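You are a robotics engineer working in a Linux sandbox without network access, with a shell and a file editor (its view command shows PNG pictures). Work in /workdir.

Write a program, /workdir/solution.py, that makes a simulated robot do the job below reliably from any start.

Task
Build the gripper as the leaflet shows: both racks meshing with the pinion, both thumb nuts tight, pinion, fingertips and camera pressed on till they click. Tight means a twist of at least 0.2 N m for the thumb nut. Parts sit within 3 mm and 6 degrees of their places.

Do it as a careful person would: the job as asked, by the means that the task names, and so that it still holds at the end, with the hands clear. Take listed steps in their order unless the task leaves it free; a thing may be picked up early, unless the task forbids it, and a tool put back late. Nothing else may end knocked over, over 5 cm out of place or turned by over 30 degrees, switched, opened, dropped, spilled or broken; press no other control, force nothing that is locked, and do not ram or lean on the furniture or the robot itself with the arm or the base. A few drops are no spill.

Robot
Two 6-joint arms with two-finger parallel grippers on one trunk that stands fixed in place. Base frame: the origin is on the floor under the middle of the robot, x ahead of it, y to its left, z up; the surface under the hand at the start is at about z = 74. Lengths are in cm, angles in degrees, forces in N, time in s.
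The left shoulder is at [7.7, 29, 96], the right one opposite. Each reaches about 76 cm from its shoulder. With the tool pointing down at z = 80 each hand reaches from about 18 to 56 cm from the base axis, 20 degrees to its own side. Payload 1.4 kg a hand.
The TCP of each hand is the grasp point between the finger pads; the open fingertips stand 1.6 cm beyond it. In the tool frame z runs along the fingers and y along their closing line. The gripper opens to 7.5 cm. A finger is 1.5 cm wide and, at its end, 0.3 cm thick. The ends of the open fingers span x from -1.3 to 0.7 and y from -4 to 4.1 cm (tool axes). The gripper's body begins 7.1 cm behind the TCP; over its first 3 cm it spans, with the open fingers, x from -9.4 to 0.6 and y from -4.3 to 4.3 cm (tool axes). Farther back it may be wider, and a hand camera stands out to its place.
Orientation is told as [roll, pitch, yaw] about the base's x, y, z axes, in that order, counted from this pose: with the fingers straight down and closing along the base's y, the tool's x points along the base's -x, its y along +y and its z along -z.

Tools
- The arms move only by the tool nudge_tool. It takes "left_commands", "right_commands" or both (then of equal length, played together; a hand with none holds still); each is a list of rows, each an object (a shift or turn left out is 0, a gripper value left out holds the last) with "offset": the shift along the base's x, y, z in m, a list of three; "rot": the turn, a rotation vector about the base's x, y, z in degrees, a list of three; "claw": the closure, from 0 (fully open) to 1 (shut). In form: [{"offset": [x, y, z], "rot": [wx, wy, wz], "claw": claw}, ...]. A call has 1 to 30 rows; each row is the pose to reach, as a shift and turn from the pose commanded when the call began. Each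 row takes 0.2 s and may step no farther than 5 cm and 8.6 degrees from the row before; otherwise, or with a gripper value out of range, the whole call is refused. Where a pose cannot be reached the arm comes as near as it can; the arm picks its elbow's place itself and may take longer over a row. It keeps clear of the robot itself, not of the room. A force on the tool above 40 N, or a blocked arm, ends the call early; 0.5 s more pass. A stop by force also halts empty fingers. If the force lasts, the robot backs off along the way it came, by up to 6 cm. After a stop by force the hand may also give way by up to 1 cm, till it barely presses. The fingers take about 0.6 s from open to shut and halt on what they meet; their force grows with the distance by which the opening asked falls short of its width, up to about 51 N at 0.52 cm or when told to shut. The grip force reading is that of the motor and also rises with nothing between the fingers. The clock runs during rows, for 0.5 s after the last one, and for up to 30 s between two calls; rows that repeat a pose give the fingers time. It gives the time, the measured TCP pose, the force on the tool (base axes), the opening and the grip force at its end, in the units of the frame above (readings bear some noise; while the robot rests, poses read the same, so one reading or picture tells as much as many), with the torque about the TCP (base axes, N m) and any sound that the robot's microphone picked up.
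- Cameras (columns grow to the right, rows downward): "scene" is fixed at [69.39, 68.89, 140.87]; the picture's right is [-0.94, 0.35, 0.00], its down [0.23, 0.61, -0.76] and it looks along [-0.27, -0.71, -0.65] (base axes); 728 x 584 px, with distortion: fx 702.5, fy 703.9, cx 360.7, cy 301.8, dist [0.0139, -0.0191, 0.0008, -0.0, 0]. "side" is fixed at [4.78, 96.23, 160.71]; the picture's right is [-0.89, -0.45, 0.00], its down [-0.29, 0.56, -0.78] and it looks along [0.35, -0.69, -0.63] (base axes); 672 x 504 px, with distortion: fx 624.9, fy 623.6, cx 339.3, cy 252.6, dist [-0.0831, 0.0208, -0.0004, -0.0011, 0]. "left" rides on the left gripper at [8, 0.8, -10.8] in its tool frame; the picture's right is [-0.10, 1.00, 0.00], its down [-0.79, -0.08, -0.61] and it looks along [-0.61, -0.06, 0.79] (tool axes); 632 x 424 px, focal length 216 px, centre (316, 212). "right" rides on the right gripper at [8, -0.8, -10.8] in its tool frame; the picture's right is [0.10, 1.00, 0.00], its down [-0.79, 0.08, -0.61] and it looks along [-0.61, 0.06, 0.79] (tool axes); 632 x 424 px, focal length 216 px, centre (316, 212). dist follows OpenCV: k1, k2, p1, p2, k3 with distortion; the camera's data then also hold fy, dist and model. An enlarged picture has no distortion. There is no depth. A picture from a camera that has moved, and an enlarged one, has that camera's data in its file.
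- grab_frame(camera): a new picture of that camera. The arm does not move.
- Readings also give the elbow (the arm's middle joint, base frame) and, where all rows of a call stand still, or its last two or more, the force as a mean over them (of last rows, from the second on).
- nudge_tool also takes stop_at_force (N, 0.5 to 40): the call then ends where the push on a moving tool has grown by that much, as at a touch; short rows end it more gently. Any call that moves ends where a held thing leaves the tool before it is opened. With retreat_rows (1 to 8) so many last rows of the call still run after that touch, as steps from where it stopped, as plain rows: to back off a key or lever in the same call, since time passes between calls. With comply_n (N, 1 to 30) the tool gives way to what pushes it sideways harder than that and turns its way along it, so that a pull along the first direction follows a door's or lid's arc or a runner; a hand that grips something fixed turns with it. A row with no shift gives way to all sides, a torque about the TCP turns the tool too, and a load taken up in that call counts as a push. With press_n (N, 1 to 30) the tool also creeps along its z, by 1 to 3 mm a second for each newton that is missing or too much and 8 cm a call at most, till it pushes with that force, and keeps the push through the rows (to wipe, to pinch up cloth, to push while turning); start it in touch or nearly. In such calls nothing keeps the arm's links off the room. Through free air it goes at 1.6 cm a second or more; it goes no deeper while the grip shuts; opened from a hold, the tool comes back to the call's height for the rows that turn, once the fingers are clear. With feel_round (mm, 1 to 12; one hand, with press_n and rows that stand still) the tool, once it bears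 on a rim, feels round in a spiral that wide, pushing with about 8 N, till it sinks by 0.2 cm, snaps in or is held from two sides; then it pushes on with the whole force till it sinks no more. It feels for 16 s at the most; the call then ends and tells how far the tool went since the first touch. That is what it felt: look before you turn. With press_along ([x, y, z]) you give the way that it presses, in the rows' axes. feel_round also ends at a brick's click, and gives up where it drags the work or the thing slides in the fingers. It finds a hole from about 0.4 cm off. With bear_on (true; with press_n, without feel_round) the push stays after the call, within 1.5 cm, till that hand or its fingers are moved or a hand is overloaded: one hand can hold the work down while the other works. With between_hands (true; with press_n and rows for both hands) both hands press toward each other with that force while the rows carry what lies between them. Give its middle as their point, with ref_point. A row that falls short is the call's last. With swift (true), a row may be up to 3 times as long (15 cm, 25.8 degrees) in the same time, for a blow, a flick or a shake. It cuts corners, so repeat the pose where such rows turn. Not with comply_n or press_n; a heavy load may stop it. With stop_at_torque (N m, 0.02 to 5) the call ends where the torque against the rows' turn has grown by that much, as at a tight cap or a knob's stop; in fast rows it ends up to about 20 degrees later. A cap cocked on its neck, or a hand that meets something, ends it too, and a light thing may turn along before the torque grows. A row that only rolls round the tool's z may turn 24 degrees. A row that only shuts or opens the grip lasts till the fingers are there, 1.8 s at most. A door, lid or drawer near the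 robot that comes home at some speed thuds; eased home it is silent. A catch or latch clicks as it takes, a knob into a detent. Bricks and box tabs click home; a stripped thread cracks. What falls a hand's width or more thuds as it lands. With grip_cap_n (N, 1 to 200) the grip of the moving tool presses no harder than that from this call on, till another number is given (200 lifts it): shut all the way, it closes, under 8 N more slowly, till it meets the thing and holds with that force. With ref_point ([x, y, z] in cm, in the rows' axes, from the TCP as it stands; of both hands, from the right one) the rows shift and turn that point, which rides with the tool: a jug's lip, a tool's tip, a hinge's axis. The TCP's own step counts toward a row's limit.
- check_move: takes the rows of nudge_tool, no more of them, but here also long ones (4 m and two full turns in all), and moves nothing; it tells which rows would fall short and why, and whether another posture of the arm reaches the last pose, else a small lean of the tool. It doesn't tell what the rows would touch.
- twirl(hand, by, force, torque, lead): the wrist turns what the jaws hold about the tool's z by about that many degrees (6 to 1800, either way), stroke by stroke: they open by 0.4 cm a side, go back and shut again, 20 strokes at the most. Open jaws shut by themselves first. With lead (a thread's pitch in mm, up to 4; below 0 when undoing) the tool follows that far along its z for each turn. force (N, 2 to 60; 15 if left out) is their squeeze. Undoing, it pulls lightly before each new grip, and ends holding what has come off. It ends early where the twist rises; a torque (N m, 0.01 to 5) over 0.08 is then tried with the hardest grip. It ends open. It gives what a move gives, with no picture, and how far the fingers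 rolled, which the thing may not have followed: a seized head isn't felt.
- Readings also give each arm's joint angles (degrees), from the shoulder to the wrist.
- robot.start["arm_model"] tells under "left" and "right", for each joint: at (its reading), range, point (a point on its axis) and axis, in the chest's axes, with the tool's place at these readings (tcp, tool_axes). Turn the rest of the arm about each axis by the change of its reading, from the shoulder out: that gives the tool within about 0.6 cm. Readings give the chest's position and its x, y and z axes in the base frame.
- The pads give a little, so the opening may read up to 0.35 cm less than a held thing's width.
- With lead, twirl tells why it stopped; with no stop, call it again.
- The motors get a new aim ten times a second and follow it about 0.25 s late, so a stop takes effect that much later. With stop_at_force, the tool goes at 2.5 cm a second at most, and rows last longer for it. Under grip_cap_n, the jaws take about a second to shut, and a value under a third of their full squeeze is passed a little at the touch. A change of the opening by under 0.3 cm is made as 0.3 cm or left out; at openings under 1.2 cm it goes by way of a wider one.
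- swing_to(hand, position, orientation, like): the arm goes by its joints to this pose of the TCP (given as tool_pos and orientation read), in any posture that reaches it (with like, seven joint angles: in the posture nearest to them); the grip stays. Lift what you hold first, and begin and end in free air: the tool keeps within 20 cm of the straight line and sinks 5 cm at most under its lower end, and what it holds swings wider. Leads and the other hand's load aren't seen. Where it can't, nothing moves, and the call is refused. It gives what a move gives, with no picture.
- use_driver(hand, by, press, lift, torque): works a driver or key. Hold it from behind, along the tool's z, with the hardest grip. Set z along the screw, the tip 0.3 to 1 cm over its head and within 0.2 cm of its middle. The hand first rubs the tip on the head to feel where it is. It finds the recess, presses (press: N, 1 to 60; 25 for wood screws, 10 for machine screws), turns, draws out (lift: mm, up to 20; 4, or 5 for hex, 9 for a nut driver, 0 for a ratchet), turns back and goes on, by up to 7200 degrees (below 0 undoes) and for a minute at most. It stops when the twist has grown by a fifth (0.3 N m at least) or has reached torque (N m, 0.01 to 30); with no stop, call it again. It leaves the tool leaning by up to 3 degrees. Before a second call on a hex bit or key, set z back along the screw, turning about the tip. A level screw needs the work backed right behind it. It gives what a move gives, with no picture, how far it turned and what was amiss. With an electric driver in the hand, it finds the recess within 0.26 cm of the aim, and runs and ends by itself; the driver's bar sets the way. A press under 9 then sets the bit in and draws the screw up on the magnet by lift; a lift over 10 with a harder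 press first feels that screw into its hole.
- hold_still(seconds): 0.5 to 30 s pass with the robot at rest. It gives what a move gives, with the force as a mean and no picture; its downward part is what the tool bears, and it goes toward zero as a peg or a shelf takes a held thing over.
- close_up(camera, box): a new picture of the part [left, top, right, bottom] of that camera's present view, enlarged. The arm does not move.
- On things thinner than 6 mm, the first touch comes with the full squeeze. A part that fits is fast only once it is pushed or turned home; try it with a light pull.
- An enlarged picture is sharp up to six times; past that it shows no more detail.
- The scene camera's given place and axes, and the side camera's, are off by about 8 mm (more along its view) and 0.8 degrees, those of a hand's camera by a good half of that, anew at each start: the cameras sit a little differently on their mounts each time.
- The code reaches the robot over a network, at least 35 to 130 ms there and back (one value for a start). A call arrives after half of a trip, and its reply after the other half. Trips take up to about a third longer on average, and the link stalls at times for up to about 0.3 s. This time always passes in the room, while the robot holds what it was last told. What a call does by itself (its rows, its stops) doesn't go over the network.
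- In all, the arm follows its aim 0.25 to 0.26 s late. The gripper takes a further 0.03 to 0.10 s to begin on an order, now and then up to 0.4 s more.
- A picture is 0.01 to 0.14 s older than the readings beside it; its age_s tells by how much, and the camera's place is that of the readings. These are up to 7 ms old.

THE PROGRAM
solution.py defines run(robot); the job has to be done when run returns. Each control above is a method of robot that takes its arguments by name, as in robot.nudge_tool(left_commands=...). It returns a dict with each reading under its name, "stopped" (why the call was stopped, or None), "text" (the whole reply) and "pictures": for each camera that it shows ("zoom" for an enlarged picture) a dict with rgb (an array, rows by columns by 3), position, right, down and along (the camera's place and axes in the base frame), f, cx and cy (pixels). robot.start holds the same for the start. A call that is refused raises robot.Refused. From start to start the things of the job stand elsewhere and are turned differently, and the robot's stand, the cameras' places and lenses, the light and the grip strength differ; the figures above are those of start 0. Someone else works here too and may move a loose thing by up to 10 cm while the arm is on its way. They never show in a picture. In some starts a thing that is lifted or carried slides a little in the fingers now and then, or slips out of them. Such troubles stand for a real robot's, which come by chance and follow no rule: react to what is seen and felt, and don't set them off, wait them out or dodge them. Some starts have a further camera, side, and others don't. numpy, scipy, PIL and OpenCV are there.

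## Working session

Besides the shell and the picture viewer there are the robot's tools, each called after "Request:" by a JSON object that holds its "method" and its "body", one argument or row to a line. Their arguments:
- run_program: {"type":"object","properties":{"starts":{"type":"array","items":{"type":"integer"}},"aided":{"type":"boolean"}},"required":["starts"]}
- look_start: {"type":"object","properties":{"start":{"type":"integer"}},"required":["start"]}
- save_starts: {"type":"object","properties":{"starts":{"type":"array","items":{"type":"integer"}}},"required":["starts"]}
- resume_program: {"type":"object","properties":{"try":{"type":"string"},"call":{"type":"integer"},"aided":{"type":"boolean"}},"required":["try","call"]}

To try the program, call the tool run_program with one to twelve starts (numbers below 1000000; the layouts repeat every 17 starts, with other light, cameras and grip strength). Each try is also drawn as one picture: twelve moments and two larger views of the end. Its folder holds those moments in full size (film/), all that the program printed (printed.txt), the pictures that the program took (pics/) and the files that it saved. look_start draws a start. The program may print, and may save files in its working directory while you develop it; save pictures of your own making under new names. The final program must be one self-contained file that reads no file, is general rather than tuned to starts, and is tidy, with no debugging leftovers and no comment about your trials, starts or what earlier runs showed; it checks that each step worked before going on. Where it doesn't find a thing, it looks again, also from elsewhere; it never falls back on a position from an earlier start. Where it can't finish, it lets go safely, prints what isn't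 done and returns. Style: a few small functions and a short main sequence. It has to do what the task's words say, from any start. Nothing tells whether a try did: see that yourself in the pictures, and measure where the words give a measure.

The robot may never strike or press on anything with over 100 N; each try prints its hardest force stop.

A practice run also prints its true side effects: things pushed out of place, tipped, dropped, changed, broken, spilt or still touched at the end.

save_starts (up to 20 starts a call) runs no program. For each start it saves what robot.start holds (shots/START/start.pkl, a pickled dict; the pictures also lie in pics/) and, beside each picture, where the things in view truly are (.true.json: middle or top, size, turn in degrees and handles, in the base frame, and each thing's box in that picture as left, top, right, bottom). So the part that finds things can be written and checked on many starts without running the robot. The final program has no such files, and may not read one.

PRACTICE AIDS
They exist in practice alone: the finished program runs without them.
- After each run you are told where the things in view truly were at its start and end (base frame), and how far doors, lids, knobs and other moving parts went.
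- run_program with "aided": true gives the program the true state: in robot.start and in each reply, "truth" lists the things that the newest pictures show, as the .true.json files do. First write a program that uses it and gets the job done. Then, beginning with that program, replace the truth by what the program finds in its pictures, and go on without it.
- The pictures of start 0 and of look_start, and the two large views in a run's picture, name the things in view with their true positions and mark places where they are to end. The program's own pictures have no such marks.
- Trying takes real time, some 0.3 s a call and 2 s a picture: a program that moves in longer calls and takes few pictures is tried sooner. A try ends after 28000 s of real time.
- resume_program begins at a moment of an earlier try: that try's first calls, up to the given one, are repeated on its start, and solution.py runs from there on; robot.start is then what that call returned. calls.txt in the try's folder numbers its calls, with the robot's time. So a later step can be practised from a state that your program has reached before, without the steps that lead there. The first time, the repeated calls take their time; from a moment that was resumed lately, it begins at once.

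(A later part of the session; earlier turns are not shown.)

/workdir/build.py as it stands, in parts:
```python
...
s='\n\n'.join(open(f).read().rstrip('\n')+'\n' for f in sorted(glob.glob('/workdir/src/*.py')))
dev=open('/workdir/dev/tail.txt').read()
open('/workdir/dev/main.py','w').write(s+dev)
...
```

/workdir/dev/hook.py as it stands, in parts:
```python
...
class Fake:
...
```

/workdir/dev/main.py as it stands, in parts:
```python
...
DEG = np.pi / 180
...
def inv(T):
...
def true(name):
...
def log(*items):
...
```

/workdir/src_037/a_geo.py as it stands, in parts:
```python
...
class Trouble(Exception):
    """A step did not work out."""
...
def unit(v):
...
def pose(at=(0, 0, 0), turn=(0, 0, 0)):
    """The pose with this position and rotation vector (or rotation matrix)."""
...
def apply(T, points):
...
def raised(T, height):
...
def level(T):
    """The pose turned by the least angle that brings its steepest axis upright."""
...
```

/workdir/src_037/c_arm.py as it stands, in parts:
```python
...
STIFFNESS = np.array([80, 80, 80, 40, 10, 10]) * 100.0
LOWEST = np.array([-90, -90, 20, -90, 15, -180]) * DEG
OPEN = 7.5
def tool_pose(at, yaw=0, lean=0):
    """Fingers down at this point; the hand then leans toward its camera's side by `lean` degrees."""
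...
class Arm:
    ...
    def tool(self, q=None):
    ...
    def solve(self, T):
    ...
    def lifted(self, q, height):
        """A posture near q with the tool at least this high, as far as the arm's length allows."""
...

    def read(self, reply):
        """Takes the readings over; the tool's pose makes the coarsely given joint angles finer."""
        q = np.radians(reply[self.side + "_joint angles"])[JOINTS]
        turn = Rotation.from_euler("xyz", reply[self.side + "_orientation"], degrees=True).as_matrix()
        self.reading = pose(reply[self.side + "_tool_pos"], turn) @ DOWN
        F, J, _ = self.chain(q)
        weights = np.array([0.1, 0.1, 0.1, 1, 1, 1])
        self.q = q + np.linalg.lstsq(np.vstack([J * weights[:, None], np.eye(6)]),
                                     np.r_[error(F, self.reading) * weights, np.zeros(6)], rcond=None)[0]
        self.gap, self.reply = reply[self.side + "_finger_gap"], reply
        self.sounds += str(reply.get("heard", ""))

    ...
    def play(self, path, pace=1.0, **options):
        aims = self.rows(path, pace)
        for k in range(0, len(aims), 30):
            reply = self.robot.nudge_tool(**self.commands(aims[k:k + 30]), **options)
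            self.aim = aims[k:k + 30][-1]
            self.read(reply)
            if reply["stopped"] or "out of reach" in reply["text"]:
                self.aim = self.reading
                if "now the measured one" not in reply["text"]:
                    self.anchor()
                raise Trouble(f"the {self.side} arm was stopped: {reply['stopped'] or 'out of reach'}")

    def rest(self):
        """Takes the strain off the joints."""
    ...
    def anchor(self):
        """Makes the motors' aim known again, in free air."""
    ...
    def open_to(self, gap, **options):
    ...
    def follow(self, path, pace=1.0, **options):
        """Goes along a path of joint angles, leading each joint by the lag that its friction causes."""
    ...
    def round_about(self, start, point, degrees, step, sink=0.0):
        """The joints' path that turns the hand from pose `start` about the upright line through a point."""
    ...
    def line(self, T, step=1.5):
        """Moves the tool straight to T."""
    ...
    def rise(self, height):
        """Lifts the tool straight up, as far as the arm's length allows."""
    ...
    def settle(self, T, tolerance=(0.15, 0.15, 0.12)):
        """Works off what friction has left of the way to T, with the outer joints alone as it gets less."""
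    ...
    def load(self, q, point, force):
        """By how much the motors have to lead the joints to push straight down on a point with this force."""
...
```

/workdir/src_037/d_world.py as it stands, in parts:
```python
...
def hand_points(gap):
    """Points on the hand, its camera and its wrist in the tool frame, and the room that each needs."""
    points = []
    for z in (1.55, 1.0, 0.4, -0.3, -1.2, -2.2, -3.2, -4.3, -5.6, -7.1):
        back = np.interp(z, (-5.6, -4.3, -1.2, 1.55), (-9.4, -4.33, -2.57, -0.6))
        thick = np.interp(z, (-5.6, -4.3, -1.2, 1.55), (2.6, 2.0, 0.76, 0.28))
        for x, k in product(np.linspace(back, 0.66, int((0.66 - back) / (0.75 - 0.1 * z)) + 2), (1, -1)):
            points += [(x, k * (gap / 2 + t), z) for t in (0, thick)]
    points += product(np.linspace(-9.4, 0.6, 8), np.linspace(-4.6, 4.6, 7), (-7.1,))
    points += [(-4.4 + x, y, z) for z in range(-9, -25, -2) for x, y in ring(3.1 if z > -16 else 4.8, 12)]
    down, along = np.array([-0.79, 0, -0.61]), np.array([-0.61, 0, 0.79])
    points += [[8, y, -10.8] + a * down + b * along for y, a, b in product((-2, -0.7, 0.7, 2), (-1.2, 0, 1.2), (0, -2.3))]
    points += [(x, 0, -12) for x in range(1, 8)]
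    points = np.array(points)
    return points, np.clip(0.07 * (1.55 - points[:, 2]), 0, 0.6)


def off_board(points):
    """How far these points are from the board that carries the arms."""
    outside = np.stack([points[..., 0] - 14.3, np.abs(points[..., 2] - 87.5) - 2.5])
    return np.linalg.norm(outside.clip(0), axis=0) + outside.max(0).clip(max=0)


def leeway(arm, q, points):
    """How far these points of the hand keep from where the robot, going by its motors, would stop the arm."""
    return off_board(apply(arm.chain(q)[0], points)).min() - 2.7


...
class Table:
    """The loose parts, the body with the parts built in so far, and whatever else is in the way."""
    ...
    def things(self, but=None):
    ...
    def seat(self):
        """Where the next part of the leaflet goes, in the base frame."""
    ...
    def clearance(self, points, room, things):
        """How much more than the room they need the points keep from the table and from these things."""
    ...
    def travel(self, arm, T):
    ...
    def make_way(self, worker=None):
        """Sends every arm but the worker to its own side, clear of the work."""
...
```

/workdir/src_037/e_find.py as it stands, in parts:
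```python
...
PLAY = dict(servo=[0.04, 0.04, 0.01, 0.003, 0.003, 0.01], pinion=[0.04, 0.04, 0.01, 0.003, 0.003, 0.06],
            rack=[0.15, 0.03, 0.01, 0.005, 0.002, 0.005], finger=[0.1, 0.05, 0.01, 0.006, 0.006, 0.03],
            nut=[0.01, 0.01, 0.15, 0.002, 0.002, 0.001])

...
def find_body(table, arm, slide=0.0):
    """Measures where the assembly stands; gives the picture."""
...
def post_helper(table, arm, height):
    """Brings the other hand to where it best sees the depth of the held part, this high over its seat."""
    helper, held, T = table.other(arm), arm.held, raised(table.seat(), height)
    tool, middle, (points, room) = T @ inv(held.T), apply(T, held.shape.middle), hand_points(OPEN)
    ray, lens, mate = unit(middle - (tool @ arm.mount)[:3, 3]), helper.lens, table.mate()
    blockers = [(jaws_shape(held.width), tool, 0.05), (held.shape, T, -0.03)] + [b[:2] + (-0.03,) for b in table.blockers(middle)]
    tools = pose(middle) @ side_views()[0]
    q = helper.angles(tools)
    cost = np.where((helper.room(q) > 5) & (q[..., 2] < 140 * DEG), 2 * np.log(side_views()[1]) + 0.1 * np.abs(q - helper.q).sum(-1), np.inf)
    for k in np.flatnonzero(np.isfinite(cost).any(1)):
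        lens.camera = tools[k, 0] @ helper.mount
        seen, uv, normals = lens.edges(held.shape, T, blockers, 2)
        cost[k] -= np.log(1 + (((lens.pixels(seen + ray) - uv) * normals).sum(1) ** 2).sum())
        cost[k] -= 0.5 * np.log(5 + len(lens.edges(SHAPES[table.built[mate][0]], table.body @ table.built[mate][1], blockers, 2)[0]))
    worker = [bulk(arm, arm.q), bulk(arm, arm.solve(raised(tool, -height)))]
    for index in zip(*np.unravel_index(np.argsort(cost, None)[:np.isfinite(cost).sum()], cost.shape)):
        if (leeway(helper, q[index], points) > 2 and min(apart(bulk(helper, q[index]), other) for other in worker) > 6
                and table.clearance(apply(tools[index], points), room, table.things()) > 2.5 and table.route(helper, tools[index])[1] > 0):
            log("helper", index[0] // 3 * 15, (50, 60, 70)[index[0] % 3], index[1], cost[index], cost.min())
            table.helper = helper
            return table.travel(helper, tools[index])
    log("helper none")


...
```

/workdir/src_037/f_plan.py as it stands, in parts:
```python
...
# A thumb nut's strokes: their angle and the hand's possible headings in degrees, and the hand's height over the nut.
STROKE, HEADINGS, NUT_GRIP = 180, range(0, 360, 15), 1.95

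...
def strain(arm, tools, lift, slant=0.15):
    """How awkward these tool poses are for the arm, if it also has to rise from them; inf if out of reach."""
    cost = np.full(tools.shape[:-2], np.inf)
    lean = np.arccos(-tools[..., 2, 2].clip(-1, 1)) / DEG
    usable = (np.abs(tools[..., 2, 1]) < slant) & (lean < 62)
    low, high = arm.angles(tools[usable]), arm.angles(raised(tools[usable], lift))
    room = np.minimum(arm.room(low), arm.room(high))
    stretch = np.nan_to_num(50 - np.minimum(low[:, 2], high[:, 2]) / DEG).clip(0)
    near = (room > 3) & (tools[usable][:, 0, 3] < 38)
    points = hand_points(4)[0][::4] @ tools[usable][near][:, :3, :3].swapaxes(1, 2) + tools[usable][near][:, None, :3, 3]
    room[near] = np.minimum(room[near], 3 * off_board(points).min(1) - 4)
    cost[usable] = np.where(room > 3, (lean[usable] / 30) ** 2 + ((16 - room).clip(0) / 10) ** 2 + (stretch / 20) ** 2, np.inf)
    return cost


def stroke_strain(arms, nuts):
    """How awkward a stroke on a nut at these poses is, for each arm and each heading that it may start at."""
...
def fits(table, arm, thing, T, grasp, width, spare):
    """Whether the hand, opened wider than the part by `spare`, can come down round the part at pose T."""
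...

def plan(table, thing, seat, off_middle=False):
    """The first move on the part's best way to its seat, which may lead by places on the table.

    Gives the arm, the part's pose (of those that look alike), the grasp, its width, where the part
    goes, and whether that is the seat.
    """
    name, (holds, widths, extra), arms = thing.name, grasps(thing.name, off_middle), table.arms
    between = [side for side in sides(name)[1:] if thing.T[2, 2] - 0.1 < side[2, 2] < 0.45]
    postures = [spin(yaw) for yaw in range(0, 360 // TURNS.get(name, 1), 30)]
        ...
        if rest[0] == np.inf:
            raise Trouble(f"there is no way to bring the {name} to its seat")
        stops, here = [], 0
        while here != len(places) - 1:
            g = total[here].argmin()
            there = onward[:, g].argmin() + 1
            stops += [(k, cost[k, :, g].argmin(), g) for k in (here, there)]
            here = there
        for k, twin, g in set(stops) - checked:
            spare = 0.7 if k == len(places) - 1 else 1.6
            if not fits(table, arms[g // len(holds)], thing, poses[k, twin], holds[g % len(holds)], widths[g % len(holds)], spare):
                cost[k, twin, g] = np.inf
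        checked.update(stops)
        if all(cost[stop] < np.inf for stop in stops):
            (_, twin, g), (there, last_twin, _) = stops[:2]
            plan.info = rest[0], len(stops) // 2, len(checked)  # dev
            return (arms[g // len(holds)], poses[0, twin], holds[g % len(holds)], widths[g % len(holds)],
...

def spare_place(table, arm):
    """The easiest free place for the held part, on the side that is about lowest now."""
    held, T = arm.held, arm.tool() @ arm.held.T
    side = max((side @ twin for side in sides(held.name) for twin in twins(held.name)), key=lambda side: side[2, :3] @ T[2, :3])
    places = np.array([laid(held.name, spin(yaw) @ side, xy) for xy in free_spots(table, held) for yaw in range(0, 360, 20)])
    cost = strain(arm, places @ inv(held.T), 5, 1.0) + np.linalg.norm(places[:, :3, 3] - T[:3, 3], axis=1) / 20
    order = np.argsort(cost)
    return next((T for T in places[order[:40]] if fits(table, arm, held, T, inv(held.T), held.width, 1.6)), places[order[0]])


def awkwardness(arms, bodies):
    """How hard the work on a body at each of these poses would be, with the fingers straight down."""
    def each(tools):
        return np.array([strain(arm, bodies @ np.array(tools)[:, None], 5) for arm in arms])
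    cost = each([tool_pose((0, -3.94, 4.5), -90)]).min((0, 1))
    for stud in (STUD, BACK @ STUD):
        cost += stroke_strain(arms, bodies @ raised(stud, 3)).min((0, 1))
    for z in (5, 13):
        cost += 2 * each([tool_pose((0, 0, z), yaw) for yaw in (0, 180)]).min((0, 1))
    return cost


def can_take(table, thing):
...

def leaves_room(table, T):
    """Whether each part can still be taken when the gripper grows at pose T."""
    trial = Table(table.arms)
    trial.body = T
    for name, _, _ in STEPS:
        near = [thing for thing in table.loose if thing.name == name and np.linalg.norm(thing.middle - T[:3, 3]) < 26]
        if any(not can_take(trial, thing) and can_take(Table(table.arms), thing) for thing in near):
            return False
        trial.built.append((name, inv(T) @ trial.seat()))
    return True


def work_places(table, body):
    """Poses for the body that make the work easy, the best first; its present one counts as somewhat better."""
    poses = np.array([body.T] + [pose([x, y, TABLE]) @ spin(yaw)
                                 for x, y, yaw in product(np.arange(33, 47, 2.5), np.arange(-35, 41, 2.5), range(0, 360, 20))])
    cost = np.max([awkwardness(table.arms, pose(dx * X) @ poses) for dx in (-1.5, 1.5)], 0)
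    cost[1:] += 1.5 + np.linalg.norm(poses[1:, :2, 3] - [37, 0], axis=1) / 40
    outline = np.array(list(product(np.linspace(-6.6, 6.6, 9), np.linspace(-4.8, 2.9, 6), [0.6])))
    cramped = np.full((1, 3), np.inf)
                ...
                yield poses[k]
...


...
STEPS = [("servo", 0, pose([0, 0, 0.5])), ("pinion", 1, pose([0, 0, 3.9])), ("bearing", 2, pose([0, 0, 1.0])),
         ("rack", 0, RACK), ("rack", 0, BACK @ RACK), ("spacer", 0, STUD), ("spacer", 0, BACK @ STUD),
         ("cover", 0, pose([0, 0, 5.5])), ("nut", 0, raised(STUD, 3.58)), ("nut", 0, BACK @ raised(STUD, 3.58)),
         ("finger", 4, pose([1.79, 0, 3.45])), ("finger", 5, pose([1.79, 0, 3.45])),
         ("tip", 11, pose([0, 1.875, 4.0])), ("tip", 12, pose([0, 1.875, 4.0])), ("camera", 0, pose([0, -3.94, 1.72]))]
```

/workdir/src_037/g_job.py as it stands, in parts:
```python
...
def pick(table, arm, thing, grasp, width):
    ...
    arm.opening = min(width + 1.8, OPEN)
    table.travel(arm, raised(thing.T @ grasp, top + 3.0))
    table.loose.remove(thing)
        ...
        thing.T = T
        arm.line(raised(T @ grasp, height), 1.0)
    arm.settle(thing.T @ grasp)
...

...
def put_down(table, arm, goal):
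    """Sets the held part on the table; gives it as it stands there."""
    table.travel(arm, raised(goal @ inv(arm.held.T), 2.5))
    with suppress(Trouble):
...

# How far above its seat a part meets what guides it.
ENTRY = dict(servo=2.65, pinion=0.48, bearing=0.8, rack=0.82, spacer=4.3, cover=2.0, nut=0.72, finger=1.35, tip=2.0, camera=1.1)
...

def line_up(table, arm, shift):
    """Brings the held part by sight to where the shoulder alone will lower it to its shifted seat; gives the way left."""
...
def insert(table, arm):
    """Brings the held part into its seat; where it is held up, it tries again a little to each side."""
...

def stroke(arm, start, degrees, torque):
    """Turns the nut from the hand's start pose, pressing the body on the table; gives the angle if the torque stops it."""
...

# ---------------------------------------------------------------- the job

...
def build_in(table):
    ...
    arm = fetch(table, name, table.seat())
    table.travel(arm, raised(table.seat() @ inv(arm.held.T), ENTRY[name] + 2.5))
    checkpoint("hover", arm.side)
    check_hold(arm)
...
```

```bash
cd /workdir && cat > dev/edit.py <<'EOF'
def sub(fn,a,b,n=1):
    s=open('/workdir/src/'+fn).read();assert s.count(a)>=1,(fn,a);assert n==0 or s.count(a)==n,(fn,a,s.count(a))
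    open('/workdir/src/'+fn,'w').write(s.replace(a,b))
def between(fn,a,b,new):
    s=open('/workdir/src/'+fn).read();i=s.index(a);j=s.index(b,i) if b else len(s)
    open('/workdir/src/'+fn,'w').write(s[:i]+new+s[j:])
EOF
cat > /tmp/e1.py <<'EOF'
import sys;sys.path.insert(0,'/workdir/dev')
from edit import *
sub('d_world.py','np.abs(points[..., 2] - 87.5) - 2.5','np.abs(points[..., 2] - 82.5) - 2.5')
sub('d_world.py','.min() - 2.7','.min() - 2.1')
sub('d_world.py','np.linspace(-4.6, 4.6, 7), (-7.1,))','np.linspace(-4.6, 4.6, 7), (-7.1, -10))')
sub('f_plan.py','3 * off_board(points).min(1) - 4','3 * off_board(points).min(1) - 1')
sub('f_plan.py','(stretch / 20) ** 2','(stretch / 10) ** 2')
sub('c_arm.py','np.array([-90, -90, 20, -90, 15, -180])','np.array([-90, -90, 25, -90, 15, -180])')
sub('c_arm.py','''                if "now the measured one" not in reply["text"]:
                    self.anchor()
''','''                self.anchor()
''')
sub('c_arm.py','''                self.aim = self.reading
                self.anchor()
''','''                self.anchor()
''')
sub('c_arm.py','''    def read(self, reply):''','''    def above(self, T, height):
        """The pose this high over T, or as near to that as the arm's length allows."""
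        return self.tool(self.lifted(self.solve(T), T[2, 3] + height))

    def read(self, reply):''')
sub('e_find.py','for other in worker) > 6','for other in worker) > 8.5')
sub('e_find.py','''finger=[0.1, 0.05, 0.01, 0.006, 0.006, 0.03],
            nut=[0.01, 0.01, 0.15, 0.002, 0.002, 0.001])''','''finger=[0.1, 0.05, 0.01, 0.006, 0.006, 0.03])''')
# plan
sub('f_plan.py','''def plan(table''','''def hindrance(table, arm, thing, T, grasp, width, seated):
    """The extra cost of this grasp at pose T: inf where the hand has no room, some where the cover hides the camera's seat."""
    if not fits(table, arm, thing, T, grasp, width, 0.7 if seated else 1.6):
        return np.inf
    mouth = raised(T, ENTRY.get(thing.name, 0))
    sight = np.linspace(apply(mouth, thing.shape.middle), (mouth @ grasp @ arm.mount)[:3, 3], 30)[3:]
    return 10 * (seated and thing.name == "camera" and table.clearance(sight, np.zeros(len(sight)), table.things(thing)) < 0.7)


def plan(table''')
between('f_plan.py','        for k, twin, g in set(stops) - checked:','def spare_place','''        if checked.issuperset(stops):
            (_, twin, g), (there, last_twin, _) = stops[:2]
            plan.info = rest[0], len(stops) // 2, len(checked)  # dev
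            return (arms[g // len(holds)], poses[0, twin], holds[g % len(holds)], widths[g % len(holds)],
                    poses[there, last_twin], len(stops) == 2)
        for k, twin, g in set(stops) - checked:
            a, h = divmod(g, len(holds))
            cost[k, twin, g] += hindrance(table, arms[a], thing, poses[k, twin], holds[h], widths[h], k == len(places) - 1)
        checked.update(stops)


''')
sub('f_plan.py','each([tool_pose((0, -3.94, 4.5), -90)])','each([tool_pose((0, -3.94, 4.3), -90, -35), tool_pose((0, -3.94, 4.3), 90, 40)])')
between('f_plan.py','def leaves_room','def work_places','''def leaves_room(table, T):
    """Whether each part can still be taken when the gripper grows at pose T, or has crept toward that part."""
    trial = Table(table.arms)
    for name, _, _ in STEPS:
        for thing in table.loose:
            way = (thing.middle - T[:3, 3]) * [1, 1, 0]
            trial.body = pose(2 * unit(way)) @ T
            if thing.name == name and np.linalg.norm(way) < 28 and not can_take(trial, thing) and can_take(Table(table.arms), thing):
                return False
        trial.body = T
        trial.built.append((name, inv(T) @ trial.seat()))
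    return True


''')
sub('f_plan.py','180, range(0, 360, 15), 1.95','180, range(0, 360, 15), 2.0')
sub('f_plan.py','''("camera", 0, pose([0, -3.94, 1.72]))]
''','''("camera", 0, pose([0, -3.94, 1.72]))]
# How far above its seat a part meets what guides it, and the parts that click home.
ENTRY = dict(servo=2.65, pinion=0.48, bearing=0.8, rack=0.82, spacer=4.3, cover=2.0, nut=0.72, finger=1.35, tip=2.0, camera=1.1)
CLICKS = ("pinion", "tip", "camera")
''')
# job
between('g_job.py','# How far above its seat a part meets','def line_up','')
sub('g_job.py','table.travel(arm, raised(thing.T @ grasp, top + 3.0))','table.travel(arm, arm.above(thing.T @ grasp, top + 3.0))')
sub('g_job.py','arm.line(raised(T @ grasp, height), 1.0)','arm.line(arm.above(T @ grasp, height), 0.7)')
sub('g_job.py','table.travel(arm, raised(goal @ inv(arm.held.T), 2.5))','table.travel(arm, arm.above(goal @ inv(arm.held.T), 2.5))')
sub('g_job.py','''    table.travel(arm, raised(table.seat() @ inv(arm.held.T), ENTRY[name] + 2.5))
''','''    clear_of_cover = pose(-2 * (name == "camera") * table.body[:3, 1])
    table.travel(arm, arm.above(clear_of_cover @ table.seat() @ inv(arm.held.T), ENTRY[name] + 2.5))
    arm.anchor()
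''')
between('g_job.py','def stroke(','# ---------------------------------------------------------------- the job','''# ---------------------------------------------------------------- tightening the thumb nuts

# A nut's height in the body when it is down, the pitch of its thread, and by how much (N m) a tight one's twist is over the usual.
NUT_DOWN, PITCH, FIRM = 6.15, 0.1, 0.15


def stroke(arm, usual):
    """Turns the nut piece by piece, pressing the body on the table, till it feels firm; gives the twist after each piece."""
    arm.open_to(0)
    if abs(arm.gap - 2.4) > 0.3:
        raise Trouble("the nut is not between the fingers")
    axis, twists = arm.tool()[:3, 3], []
    path = np.array([q + arm.load(q, axis, 14) for q in arm.round_about(arm.tool(), axis, -STROKE, 7.6)])
    arm.play(np.linspace(arm.q, path[0], 4)[1:])
    for piece, twist in zip(np.split(path[1:], len(usual)), usual):
        arm.play(piece)
        twists.append(arm.reply[arm.side + "_torque"][2])
        if twists[-1] > twist + FIRM:
            break
    log("stroke", np.array(twists).round(2), "gap", arm.gap, arm.reply[arm.side + "_wrist_force"], true("nut"))
    arm.rest()
    arm.open_to(3.6)
    return twists


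def screw_down(table):
    """Turns the last thumb nut down, and on till it has felt firm in three strokes running."""
    nut = table.built[-1][1]
    cost = stroke_strain(table.arms, table.body @ nut)
    if cost.min() == np.inf:
        raise Trouble("the nut is out of reach")
    a, heading = np.unravel_index(cost.argmin(), cost.shape)
    arm, hold = table.arms[a], raised(nut, NUT_DOWN - nut[2, 3]) @ tool_pose(NUT_GRIP * Z, HEADINGS[heading])
    table.make_way(arm)
    arm.opening = 4.0
    table.travel(arm, raised(table.body @ hold, 3))
    for height in (1.9, 0):
        find_body(table, arm, 1.0)
        start = raised(level(table.body) @ hold, height)
        arm.line(start, 0.6)
        arm.settle(start)
    history, firm = [], 0
    for _ in range(24):
        usual = np.median(history, 0) if history else np.full(6, 0.15)
        twists = stroke(arm, usual)
        turn = STROKE * len(twists) / len(usual)
        nut = raised(nut, -min(PITCH * turn / 360, nut[2, 3] - NUT_DOWN))
        table.built[-1] = "nut", nut
        firm = firm + 1 if twists[-1] > usual[len(twists) - 1] + FIRM else 0
        if firm >= 3 and nut[2, 3] < NUT_DOWN + 0.05:
            return arm.rise(3.5)
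        history.append([*twists, *usual[len(twists):]])
        arm.follow(arm.round_about(start, start[:3, 3], -turn, 20)[::-1], 2.8, swift=True)
        find_body(table, arm, 1.0)
        start = level(table.body) @ hold
        arm.settle(start)
    raise Trouble("the nut does not get tight")


''')
EOF
python3 /tmp/e1.py && python3 build.py && head -30 runs/037_start25/replies.txt | cut -c1-200; cd dev; (python3 t_plan.py 0 1 2 3 4 5 6 7 8 > /tmp/p1.txt 2>&1 &  python3 t_plan.py 9 10 11 12 13 14 15 16 > /tmp/p2.txt 2>&1; wait); cat /tmp/p1.txt /tmp/p2.txt
```

```text
#1 close_up {'camera': 'left', 'box': [191, 136, 448, 309]} rows=0
2.45 times; it has an f, cx and cy of its own
#2 close_up {'camera': 'right', 'box': [183, 136, 440, 309]} rows=0
2.45 times; it has an f, cx and cy of its own
#3 nudge_tool {} rows=30
t: 7.1
left_tool_pos: [30.15, 14.22, 96.43]
left_orientation: [-0.4, 0.4, -0.3]
left_wrist_force: [-0.4, -0.2, 0.1]
left_torque: [-0.03, -0.04, -0.03]
left_finger_gap: 7.49
left_grip_force: 0.1
left_joint angles: [28.7, 12.1, 0.0, 94.8, 73.2, 89.4, 28.4]
left_elbow: [12.59, 26.4, 121.8]
right_tool_pos: [25.95, -49.48, 98.34]
right_orientation: [-0.3, -8.7, -51.1]
right_wrist_force: [4.7, -4.3, 2.8]
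right_torque: [0.07, 0.04, -0.1]
right_finger_gap: 7.49
right_grip_force: 0.1
right_joint angles: [-44.6, 3.0, 0.0, 99.8, 68.5, 91.3, 6.5]
right_elbow: [8.4, -32.39, 122.41]
right joints allow a turn about the tool's z of: [120.0, -130.0]
chest position: [-0.02, -0.0, 96.0]
chest axes: [[1.0, 0.0, 0.0], [0.0, 1.0, 0.0], [0.0, 0.0, 1.0]]
#4 nudge_tool {} rows=7
t: 9.1
left_tool_pos: [30.15, 14.22, 96.43]
left_orientation: [-0.4, 0.4, -0.3]
left_wrist_force: [0.0, 0.0, 0.0]
0 inf (48.80 14.64 74.00 y-6.0 t0.0) -> 0 1.4 (35.50 -22.50 74.00 y-20.0 t0.0) n2 5s
    ser 2:0, pin 1:0, bea 2:0, rac 2:4, rac 2:0, spa 2:0, spa 1:6, cov 1:0, nut 2:4, nut 1:0, fin 1:0, fin 2:2, tip 2:5, tip 2:5, cam 2:12 7s
1 1.5 (43.17 17.87 74.00 y-23.0 t0.0) stay 6s
    ser 2:1, pin 1:0, bea 1:0, rac 1:1, rac 1:1, spa 1:0, spa 1:0, cov 1:0, nut 1:0, nut 2:0, fin 1:3, fin 2:0, tip 2:5, tip 2:5, cam 2:14 9s
2 inf (41.45 6.32 74.00 y95.0 t0.0) -> 0 1.4 (40.50 5.00 74.00 y-120.0 t0.0) n1 4s
    ser 1:3, pin 1:0, bea 1:0, rac 1:0, rac 1:0, spa 1:0, spa 1:0, cov 1:1, nut 1:0, nut 1:0, fin 1:1, fin 1:4, tip 3:5, tip 3:10, cam 1:12 8s
3 inf (30.05 -3.17 74.00 y-94.0 t0.0) -> 0 1.5 (33.00 0.00 74.00 y-140.0 t0.0) n1 4s
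    ser 1:0, pin 1:1, bea 1:0, rac 1:0, rac 1:0, spa 1:0, spa 1:1, cov 1:0, nut 1:0, nut 1:0, fin 1:0, fin 1:4, tip 2:5, tip 2:5, cam 3:11 6s
4 1.8 (40.92 17.15 74.00 y5.0 t0.0) stay 5s
    ser 1:0, pin 1:6, bea 1:0, rac 1:0, rac 1:6, spa 1:1, spa 1:0, cov 1:3, nut 1:0, nut 2:4, fin 1:0, fin 2:0, tip 3:5, tip 3:11, cam 2:15 9s
5 inf (29.65 16.37 74.00 y-86.0 t0.0) -> 0 1.4 (33.00 2.50 74.00 y40.0 t0.0) n1 4s
    ser 1:0, pin 1:0, bea 1:0, rac 1:0, rac 1:0, spa 1:0, spa 1:0, cov 1:7, nut 1:0, nut 1:0, fin 1:5, fin 1:1, tip 3:5, tip 2:5, cam 2:14 7s
6 inf (31.25 6.58 74.00 y-85.0 t0.0) -> 0 1.4 (33.00 2.50 74.00 y40.0 t0.0) n1 5s
    ser 1:0, pin 1:3, bea 1:0, rac 1:0, rac 2:4, spa 1:0, spa 1:1, cov 1:0, nut 1:0, nut 2:4, fin 2:4, fin 1:5, tip 3:5, tip 2:5, cam 2:12 7s
7 inf (38.17 20.04 74.00 y119.0 t0.0) -> 0 1.4 (38.00 17.50 74.00 y180.0 t0.0) n1 5s
    ser 1:0, pin 1:0, bea 1:0, rac 1:0, rac 1:3, spa 1:0, spa 1:0, cov 1:0, nut 1:0, nut 1:1, fin 1:2, fin 2:1, tip 2:5, tip 3:5, cam 2:12 8s
8 1.8 (37.23 7.25 74.00 y4.0 t0.0) stay 6s
    ser 2:0, pin 1:0, bea 1:0, rac 1:0, rac 1:1, spa 1:0, spa 1:2, cov 1:0, nut 1:3, nut 1:0, fin 1:0, fin 1:1, tip 3:5, tip 2:5, cam 3:15 9s
9 inf (46.37 14.79 74.00 y-66.0 t0.0) -> 0 1.4 (33.00 -7.50 74.00 y20.0 t0.0) n1 5s
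    ser 2:4, pin 1:0, bea 1:0, rac 1:1, rac 1:3, spa 1:0, spa 1:0, cov 1:3, nut 1:0, nut 1:0, fin 1:1, fin 2:4, tip 3:5, tip 2:6, cam 2:12 7s
10 2.9 (33.10 25.71 74.00 y-71.0 t0.0) -> 0 1.4 (38.00 -10.00 74.00 y0.0 t0.0) n1 4s
    ser 2:0, pin 1:0, bea 1:1, rac 2:1, rac 1:1, spa 1:1, spa 1:0, cov 1:1, nut 1:5, nut 1:0, fin 1:0, fin 2:2, tip 2:5, tip 3:6, cam 2:12 7s
11 inf (60.88 5.15 74.00 y1.0 t0.0) -> 0 1.4 (38.00 -22.50 74.00 y-140.0 t0.0) n2 4s
    ser 2:8, pin 1:2, bea 2:0, rac 1:1, rac 2:0, spa 2:0, spa 2:0, cov 1:1, nut 1:0, nut 1:6, fin 1:1, fin 2:4, tip 3:5, tip 2:5, cam 2:12 7s
12 3.8 (47.93 14.09 74.00 y-103.0 t0.0) -> 0 1.4 (35.50 5.00 74.00 y20.0 t0.0) n1 5s
    ser 1:3, pin 1:0, bea 1:0, rac 2:4, rac 1:0, spa 1:0, spa 1:6, cov 1:1, nut 1:0, nut 1:2, fin 2:2, fin 2:2, tip 3:5, tip 2:5, cam 2:12 7s
13 inf (52.61 33.28 74.00 y110.0 t0.0) -> 0 1.4 (43.00 30.00 74.00 y180.0 t0.0) n1 4s
    ser 1:0, pin 1:0, bea 1:0, rac 1:0, rac 1:0, spa 1:0, spa 1:0, cov 1:3, nut 1:0, nut 1:0, fin 2:0, fin 2:0, tip 3:5, tip 3:5, cam 2:11 6s
14 5.6 (50.54 20.98 74.00 y-97.0 t0.0) -> 0 1.4 (35.50 -2.50 74.00 y140.0 t0.0) n1 4s
    ser 1:6, pin 1:0, bea 1:0, rac 1:0, rac 1:4, spa 1:0, spa 1:0, cov 1:1, nut 1:0, nut 1:1, fin 2:2, fin 2:6, tip 2:5, tip 3:8, cam 2:12 6s
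15 inf (56.90 15.95 74.00 y0.0 t0.0) -> 0 1.4 (35.50 -7.50 74.00 y0.0 t0.0) n1 4s
    ser 1:3, pin 1:0, bea 1:0, rac 1:3, rac 1:0, spa 1:1, spa 2:3, cov 1:14, nut 1:0, nut 1:0, fin 1:4, fin 1:4, tip 3:5, tip 3:5, cam 2:12 6s
16 3.1 (39.78 5.84 74.00 y7.0 t0.0) -> 0 1.4 (33.00 -17.50 74.00 y-20.0 t0.0) n1 4s
    ser 2:0, pin 2:0, bea 1:1, rac 2:0, rac 1:3, spa 2:0, spa 1:2, cov 1:0, nut 1:0, nut 1:2, fin 1:0, fin 1:1, tip 3:5, tip 3:5, cam 2:12 6s
```

```bash
cd /workdir/dev && python3 - <<'EOF'
from hook import *
from main import *
print([k for k in Fake(0).start.keys()])
import glob
for f in sorted(glob.glob('/workdir/runs/037_*/15begin*'))[:6]:
    n,tb,side=pickle.load(open(f,'rb'))
    th=[t for t in tb.loose if t.name=='camera'][0];o=[]
    for _ in range(4):
        arm,T,g,w,goal,last=plan(tb,th,tb.seat())
        lean=[round(np.sign((A@g)[2,0])*-np.arccos(-(A@g)[2,2].clip(-1,1))/DEG) for A in (T,goal)]
        o.append((arm.side,w,lean,round(plan.info[0],1)))
        if last: o.append(hindrance(tb,arm,th,goal,g,w,True));o.append((inv(tb.body)@goal@g)[:3,2].round(1));break
        th.T=goal
    print(f.split('/')[-2],o)
EOF
python3 t_near2.py
```

```text
['stopped', 'text', 't', 'left_tool_pos', 'left_orientation', 'left_wrist_force', 'left_torque', 'left_finger_gap', 'left_grip_force', 'left_joint angles', 'left_elbow', 'right_tool_pos', 'right_orientation', 'right_wrist_force', 'right_torque', 'right_finger_gap', 'right_grip_force', 'right_joint angles', 'right_elbow', 'chest position', 'chest axes', 'pictures', 'arm_model']
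037_start25 [('left', np.float64(2.2), [-1, 0], np.float64(19.5)), ('right', np.float64(2.2), [50, -40], np.float64(15.5)), np.int64(0), array([ 0. ,  0.6, -0.8])]
037_start26 [('left', np.float64(2.2), [0, 0], np.float64(19.9)), ('left', np.float64(2.2), [50, -40], np.float64(15.9)), np.int64(0), array([ 0. ,  0.6, -0.8])]
037_start28 [('right', np.float64(2.2), [50, -40], np.float64(22.6)), ('right', np.float64(2.2), [0, -1], np.float64(14.0)), np.int64(10), array([-0.,  0., -1.])]
037_start31 [('left', np.float64(2.2), [-1, 0], np.float64(26.6)), ('left', np.float64(2.2), [50, -40], np.float64(22.6)), ('left', np.float64(2.2), [0, 0], np.float64(14.0)), np.int64(10), array([-0.,  0., -1.])]
037_start32 [('left', np.float64(2.2), [-1, 0], np.float64(26.6)), ('right', np.float64(2.2), [50, -40], np.float64(22.6)), ('right', np.float64(2.2), [0, 0], np.float64(14.0)), np.int64(10), array([-0.,  0., -1.])]
2 tip (18.73 -3.87 74.75 y-155.0 t90.0)
   ['True left n2 w2.3 z[-0.3 -0.1 -0.9] x[-0.9 -0.4  0.3] lee 0.0', 'True right n2 w2.3 z[-0.3 -0.1 -0.9] x[-0.9 -0.4  0.3] lee 0.0']
   ['True left n12 w2.3 z[-0.6 -0.3 -0.8] x[-0.7 -0.3  0.6] lee 0.4']
   []
   []
   ['True left n6 w2.3 z[-0.3 -0.1 -0.9] x[-0.9 -0.4  0.3] lee 0.2', 'True right n6 w2.3 z[-0.3 -0.1 -0.9] x[-0.9 -0.4  0.3] lee 0.1']
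   ['True left n8 w2.3 z[-0.2 -0.1 -1. ] x[-0.9 -0.4  0.2] lee 0.2']
   ['False left n6 w2.3 z[-0.5 -0.2 -0.9] x[-0.8 -0.4  0.5] lee 0.3']
   ['False right n4 w2.3 z[-0.5 -0.2 -0.9] x[-0.8 -0.4  0.5] lee 0.8']
   ['True left n4 w2.3 z[-0.3 -0.1 -0.9] x[-0.9 -0.4  0.3] lee 0.1']
10 tip (19.05 -1.39 74.75 y4.0 t90.0)
   ['False left n6 w2.3 z[-0.5 -0.  -0.9] x[-0.9 -0.1  0.5] lee 3.2', 'False right n6 w2.3 z[-0.5 -0.  -0.9] x[-0.9 -0.1  0.5] lee 3.2']
   ['False left n8 w2.3 z[-0.5 -0.  -0.9] x[-0.9 -0.1  0.5] lee 3.3', 'False right n6 w2.3 z[-0.5 -0.  -0.9] x[-0.9 -0.1  0.5] lee 2.4']
   ['False left n6 w2.3 z[-0.5 -0.  -0.9] x[-0.9 -0.1  0.5] lee 3.2', 'False right n6 w2.3 z[-0.5 -0.  -0.9] x[-0.9 -0.1  0.5] lee 3.2']
   ['False left n6 w2.3 z[-0.5 -0.  -0.9] x[-0.9 -0.1  0.5] lee 2.7', 'False right n6 w2.3 z[-0.5 -0.  -0.9] x[-0.9 -0.1  0.5] lee 2.8']
   ['False left n6 w2.3 z[-0.5 -0.  -0.9] x[-0.9 -0.1  0.5] lee 3.4', 'False right n6 w2.3 z[-0.5 -0.  -0.9] x[-0.9 -0.1  0.5] lee 3.3']
   ['False left n6 w2.3 z[-0.5 -0.  -0.9] x[-0.9 -0.1  0.5] lee 3.2', 'False right n6 w2.3 z[-0.5 -0.  -0.9] x[-0.9 -0.1  0.5] lee 2.5']
   ['False left n10 w2.3 z[-0.5 -0.  -0.9] x[-0.9 -0.1  0.5] lee 3.6', 'False right n4 w2.3 z[-0.5 -0.  -0.9] x[-0.9 -0.1  0.5] lee 2.3']
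   ['False left n6 w2.3 z[-0.5 -0.  -0.9] x[-0.9 -0.1  0.5] lee 3.1', 'False right n6 w2.3 z[-0.5 -0.  -0.9] x[-0.9 -0.1  0.5] lee 3.0']
   ['False left n6 w2.3 z[-0.5 -0.  -0.9] x[-0.9 -0.1  0.5] lee 3.2', 'False right n6 w2.3 z[-0.5 -0.  -0.9] x[-0.9 -0.1  0.5] lee 2.9']
```

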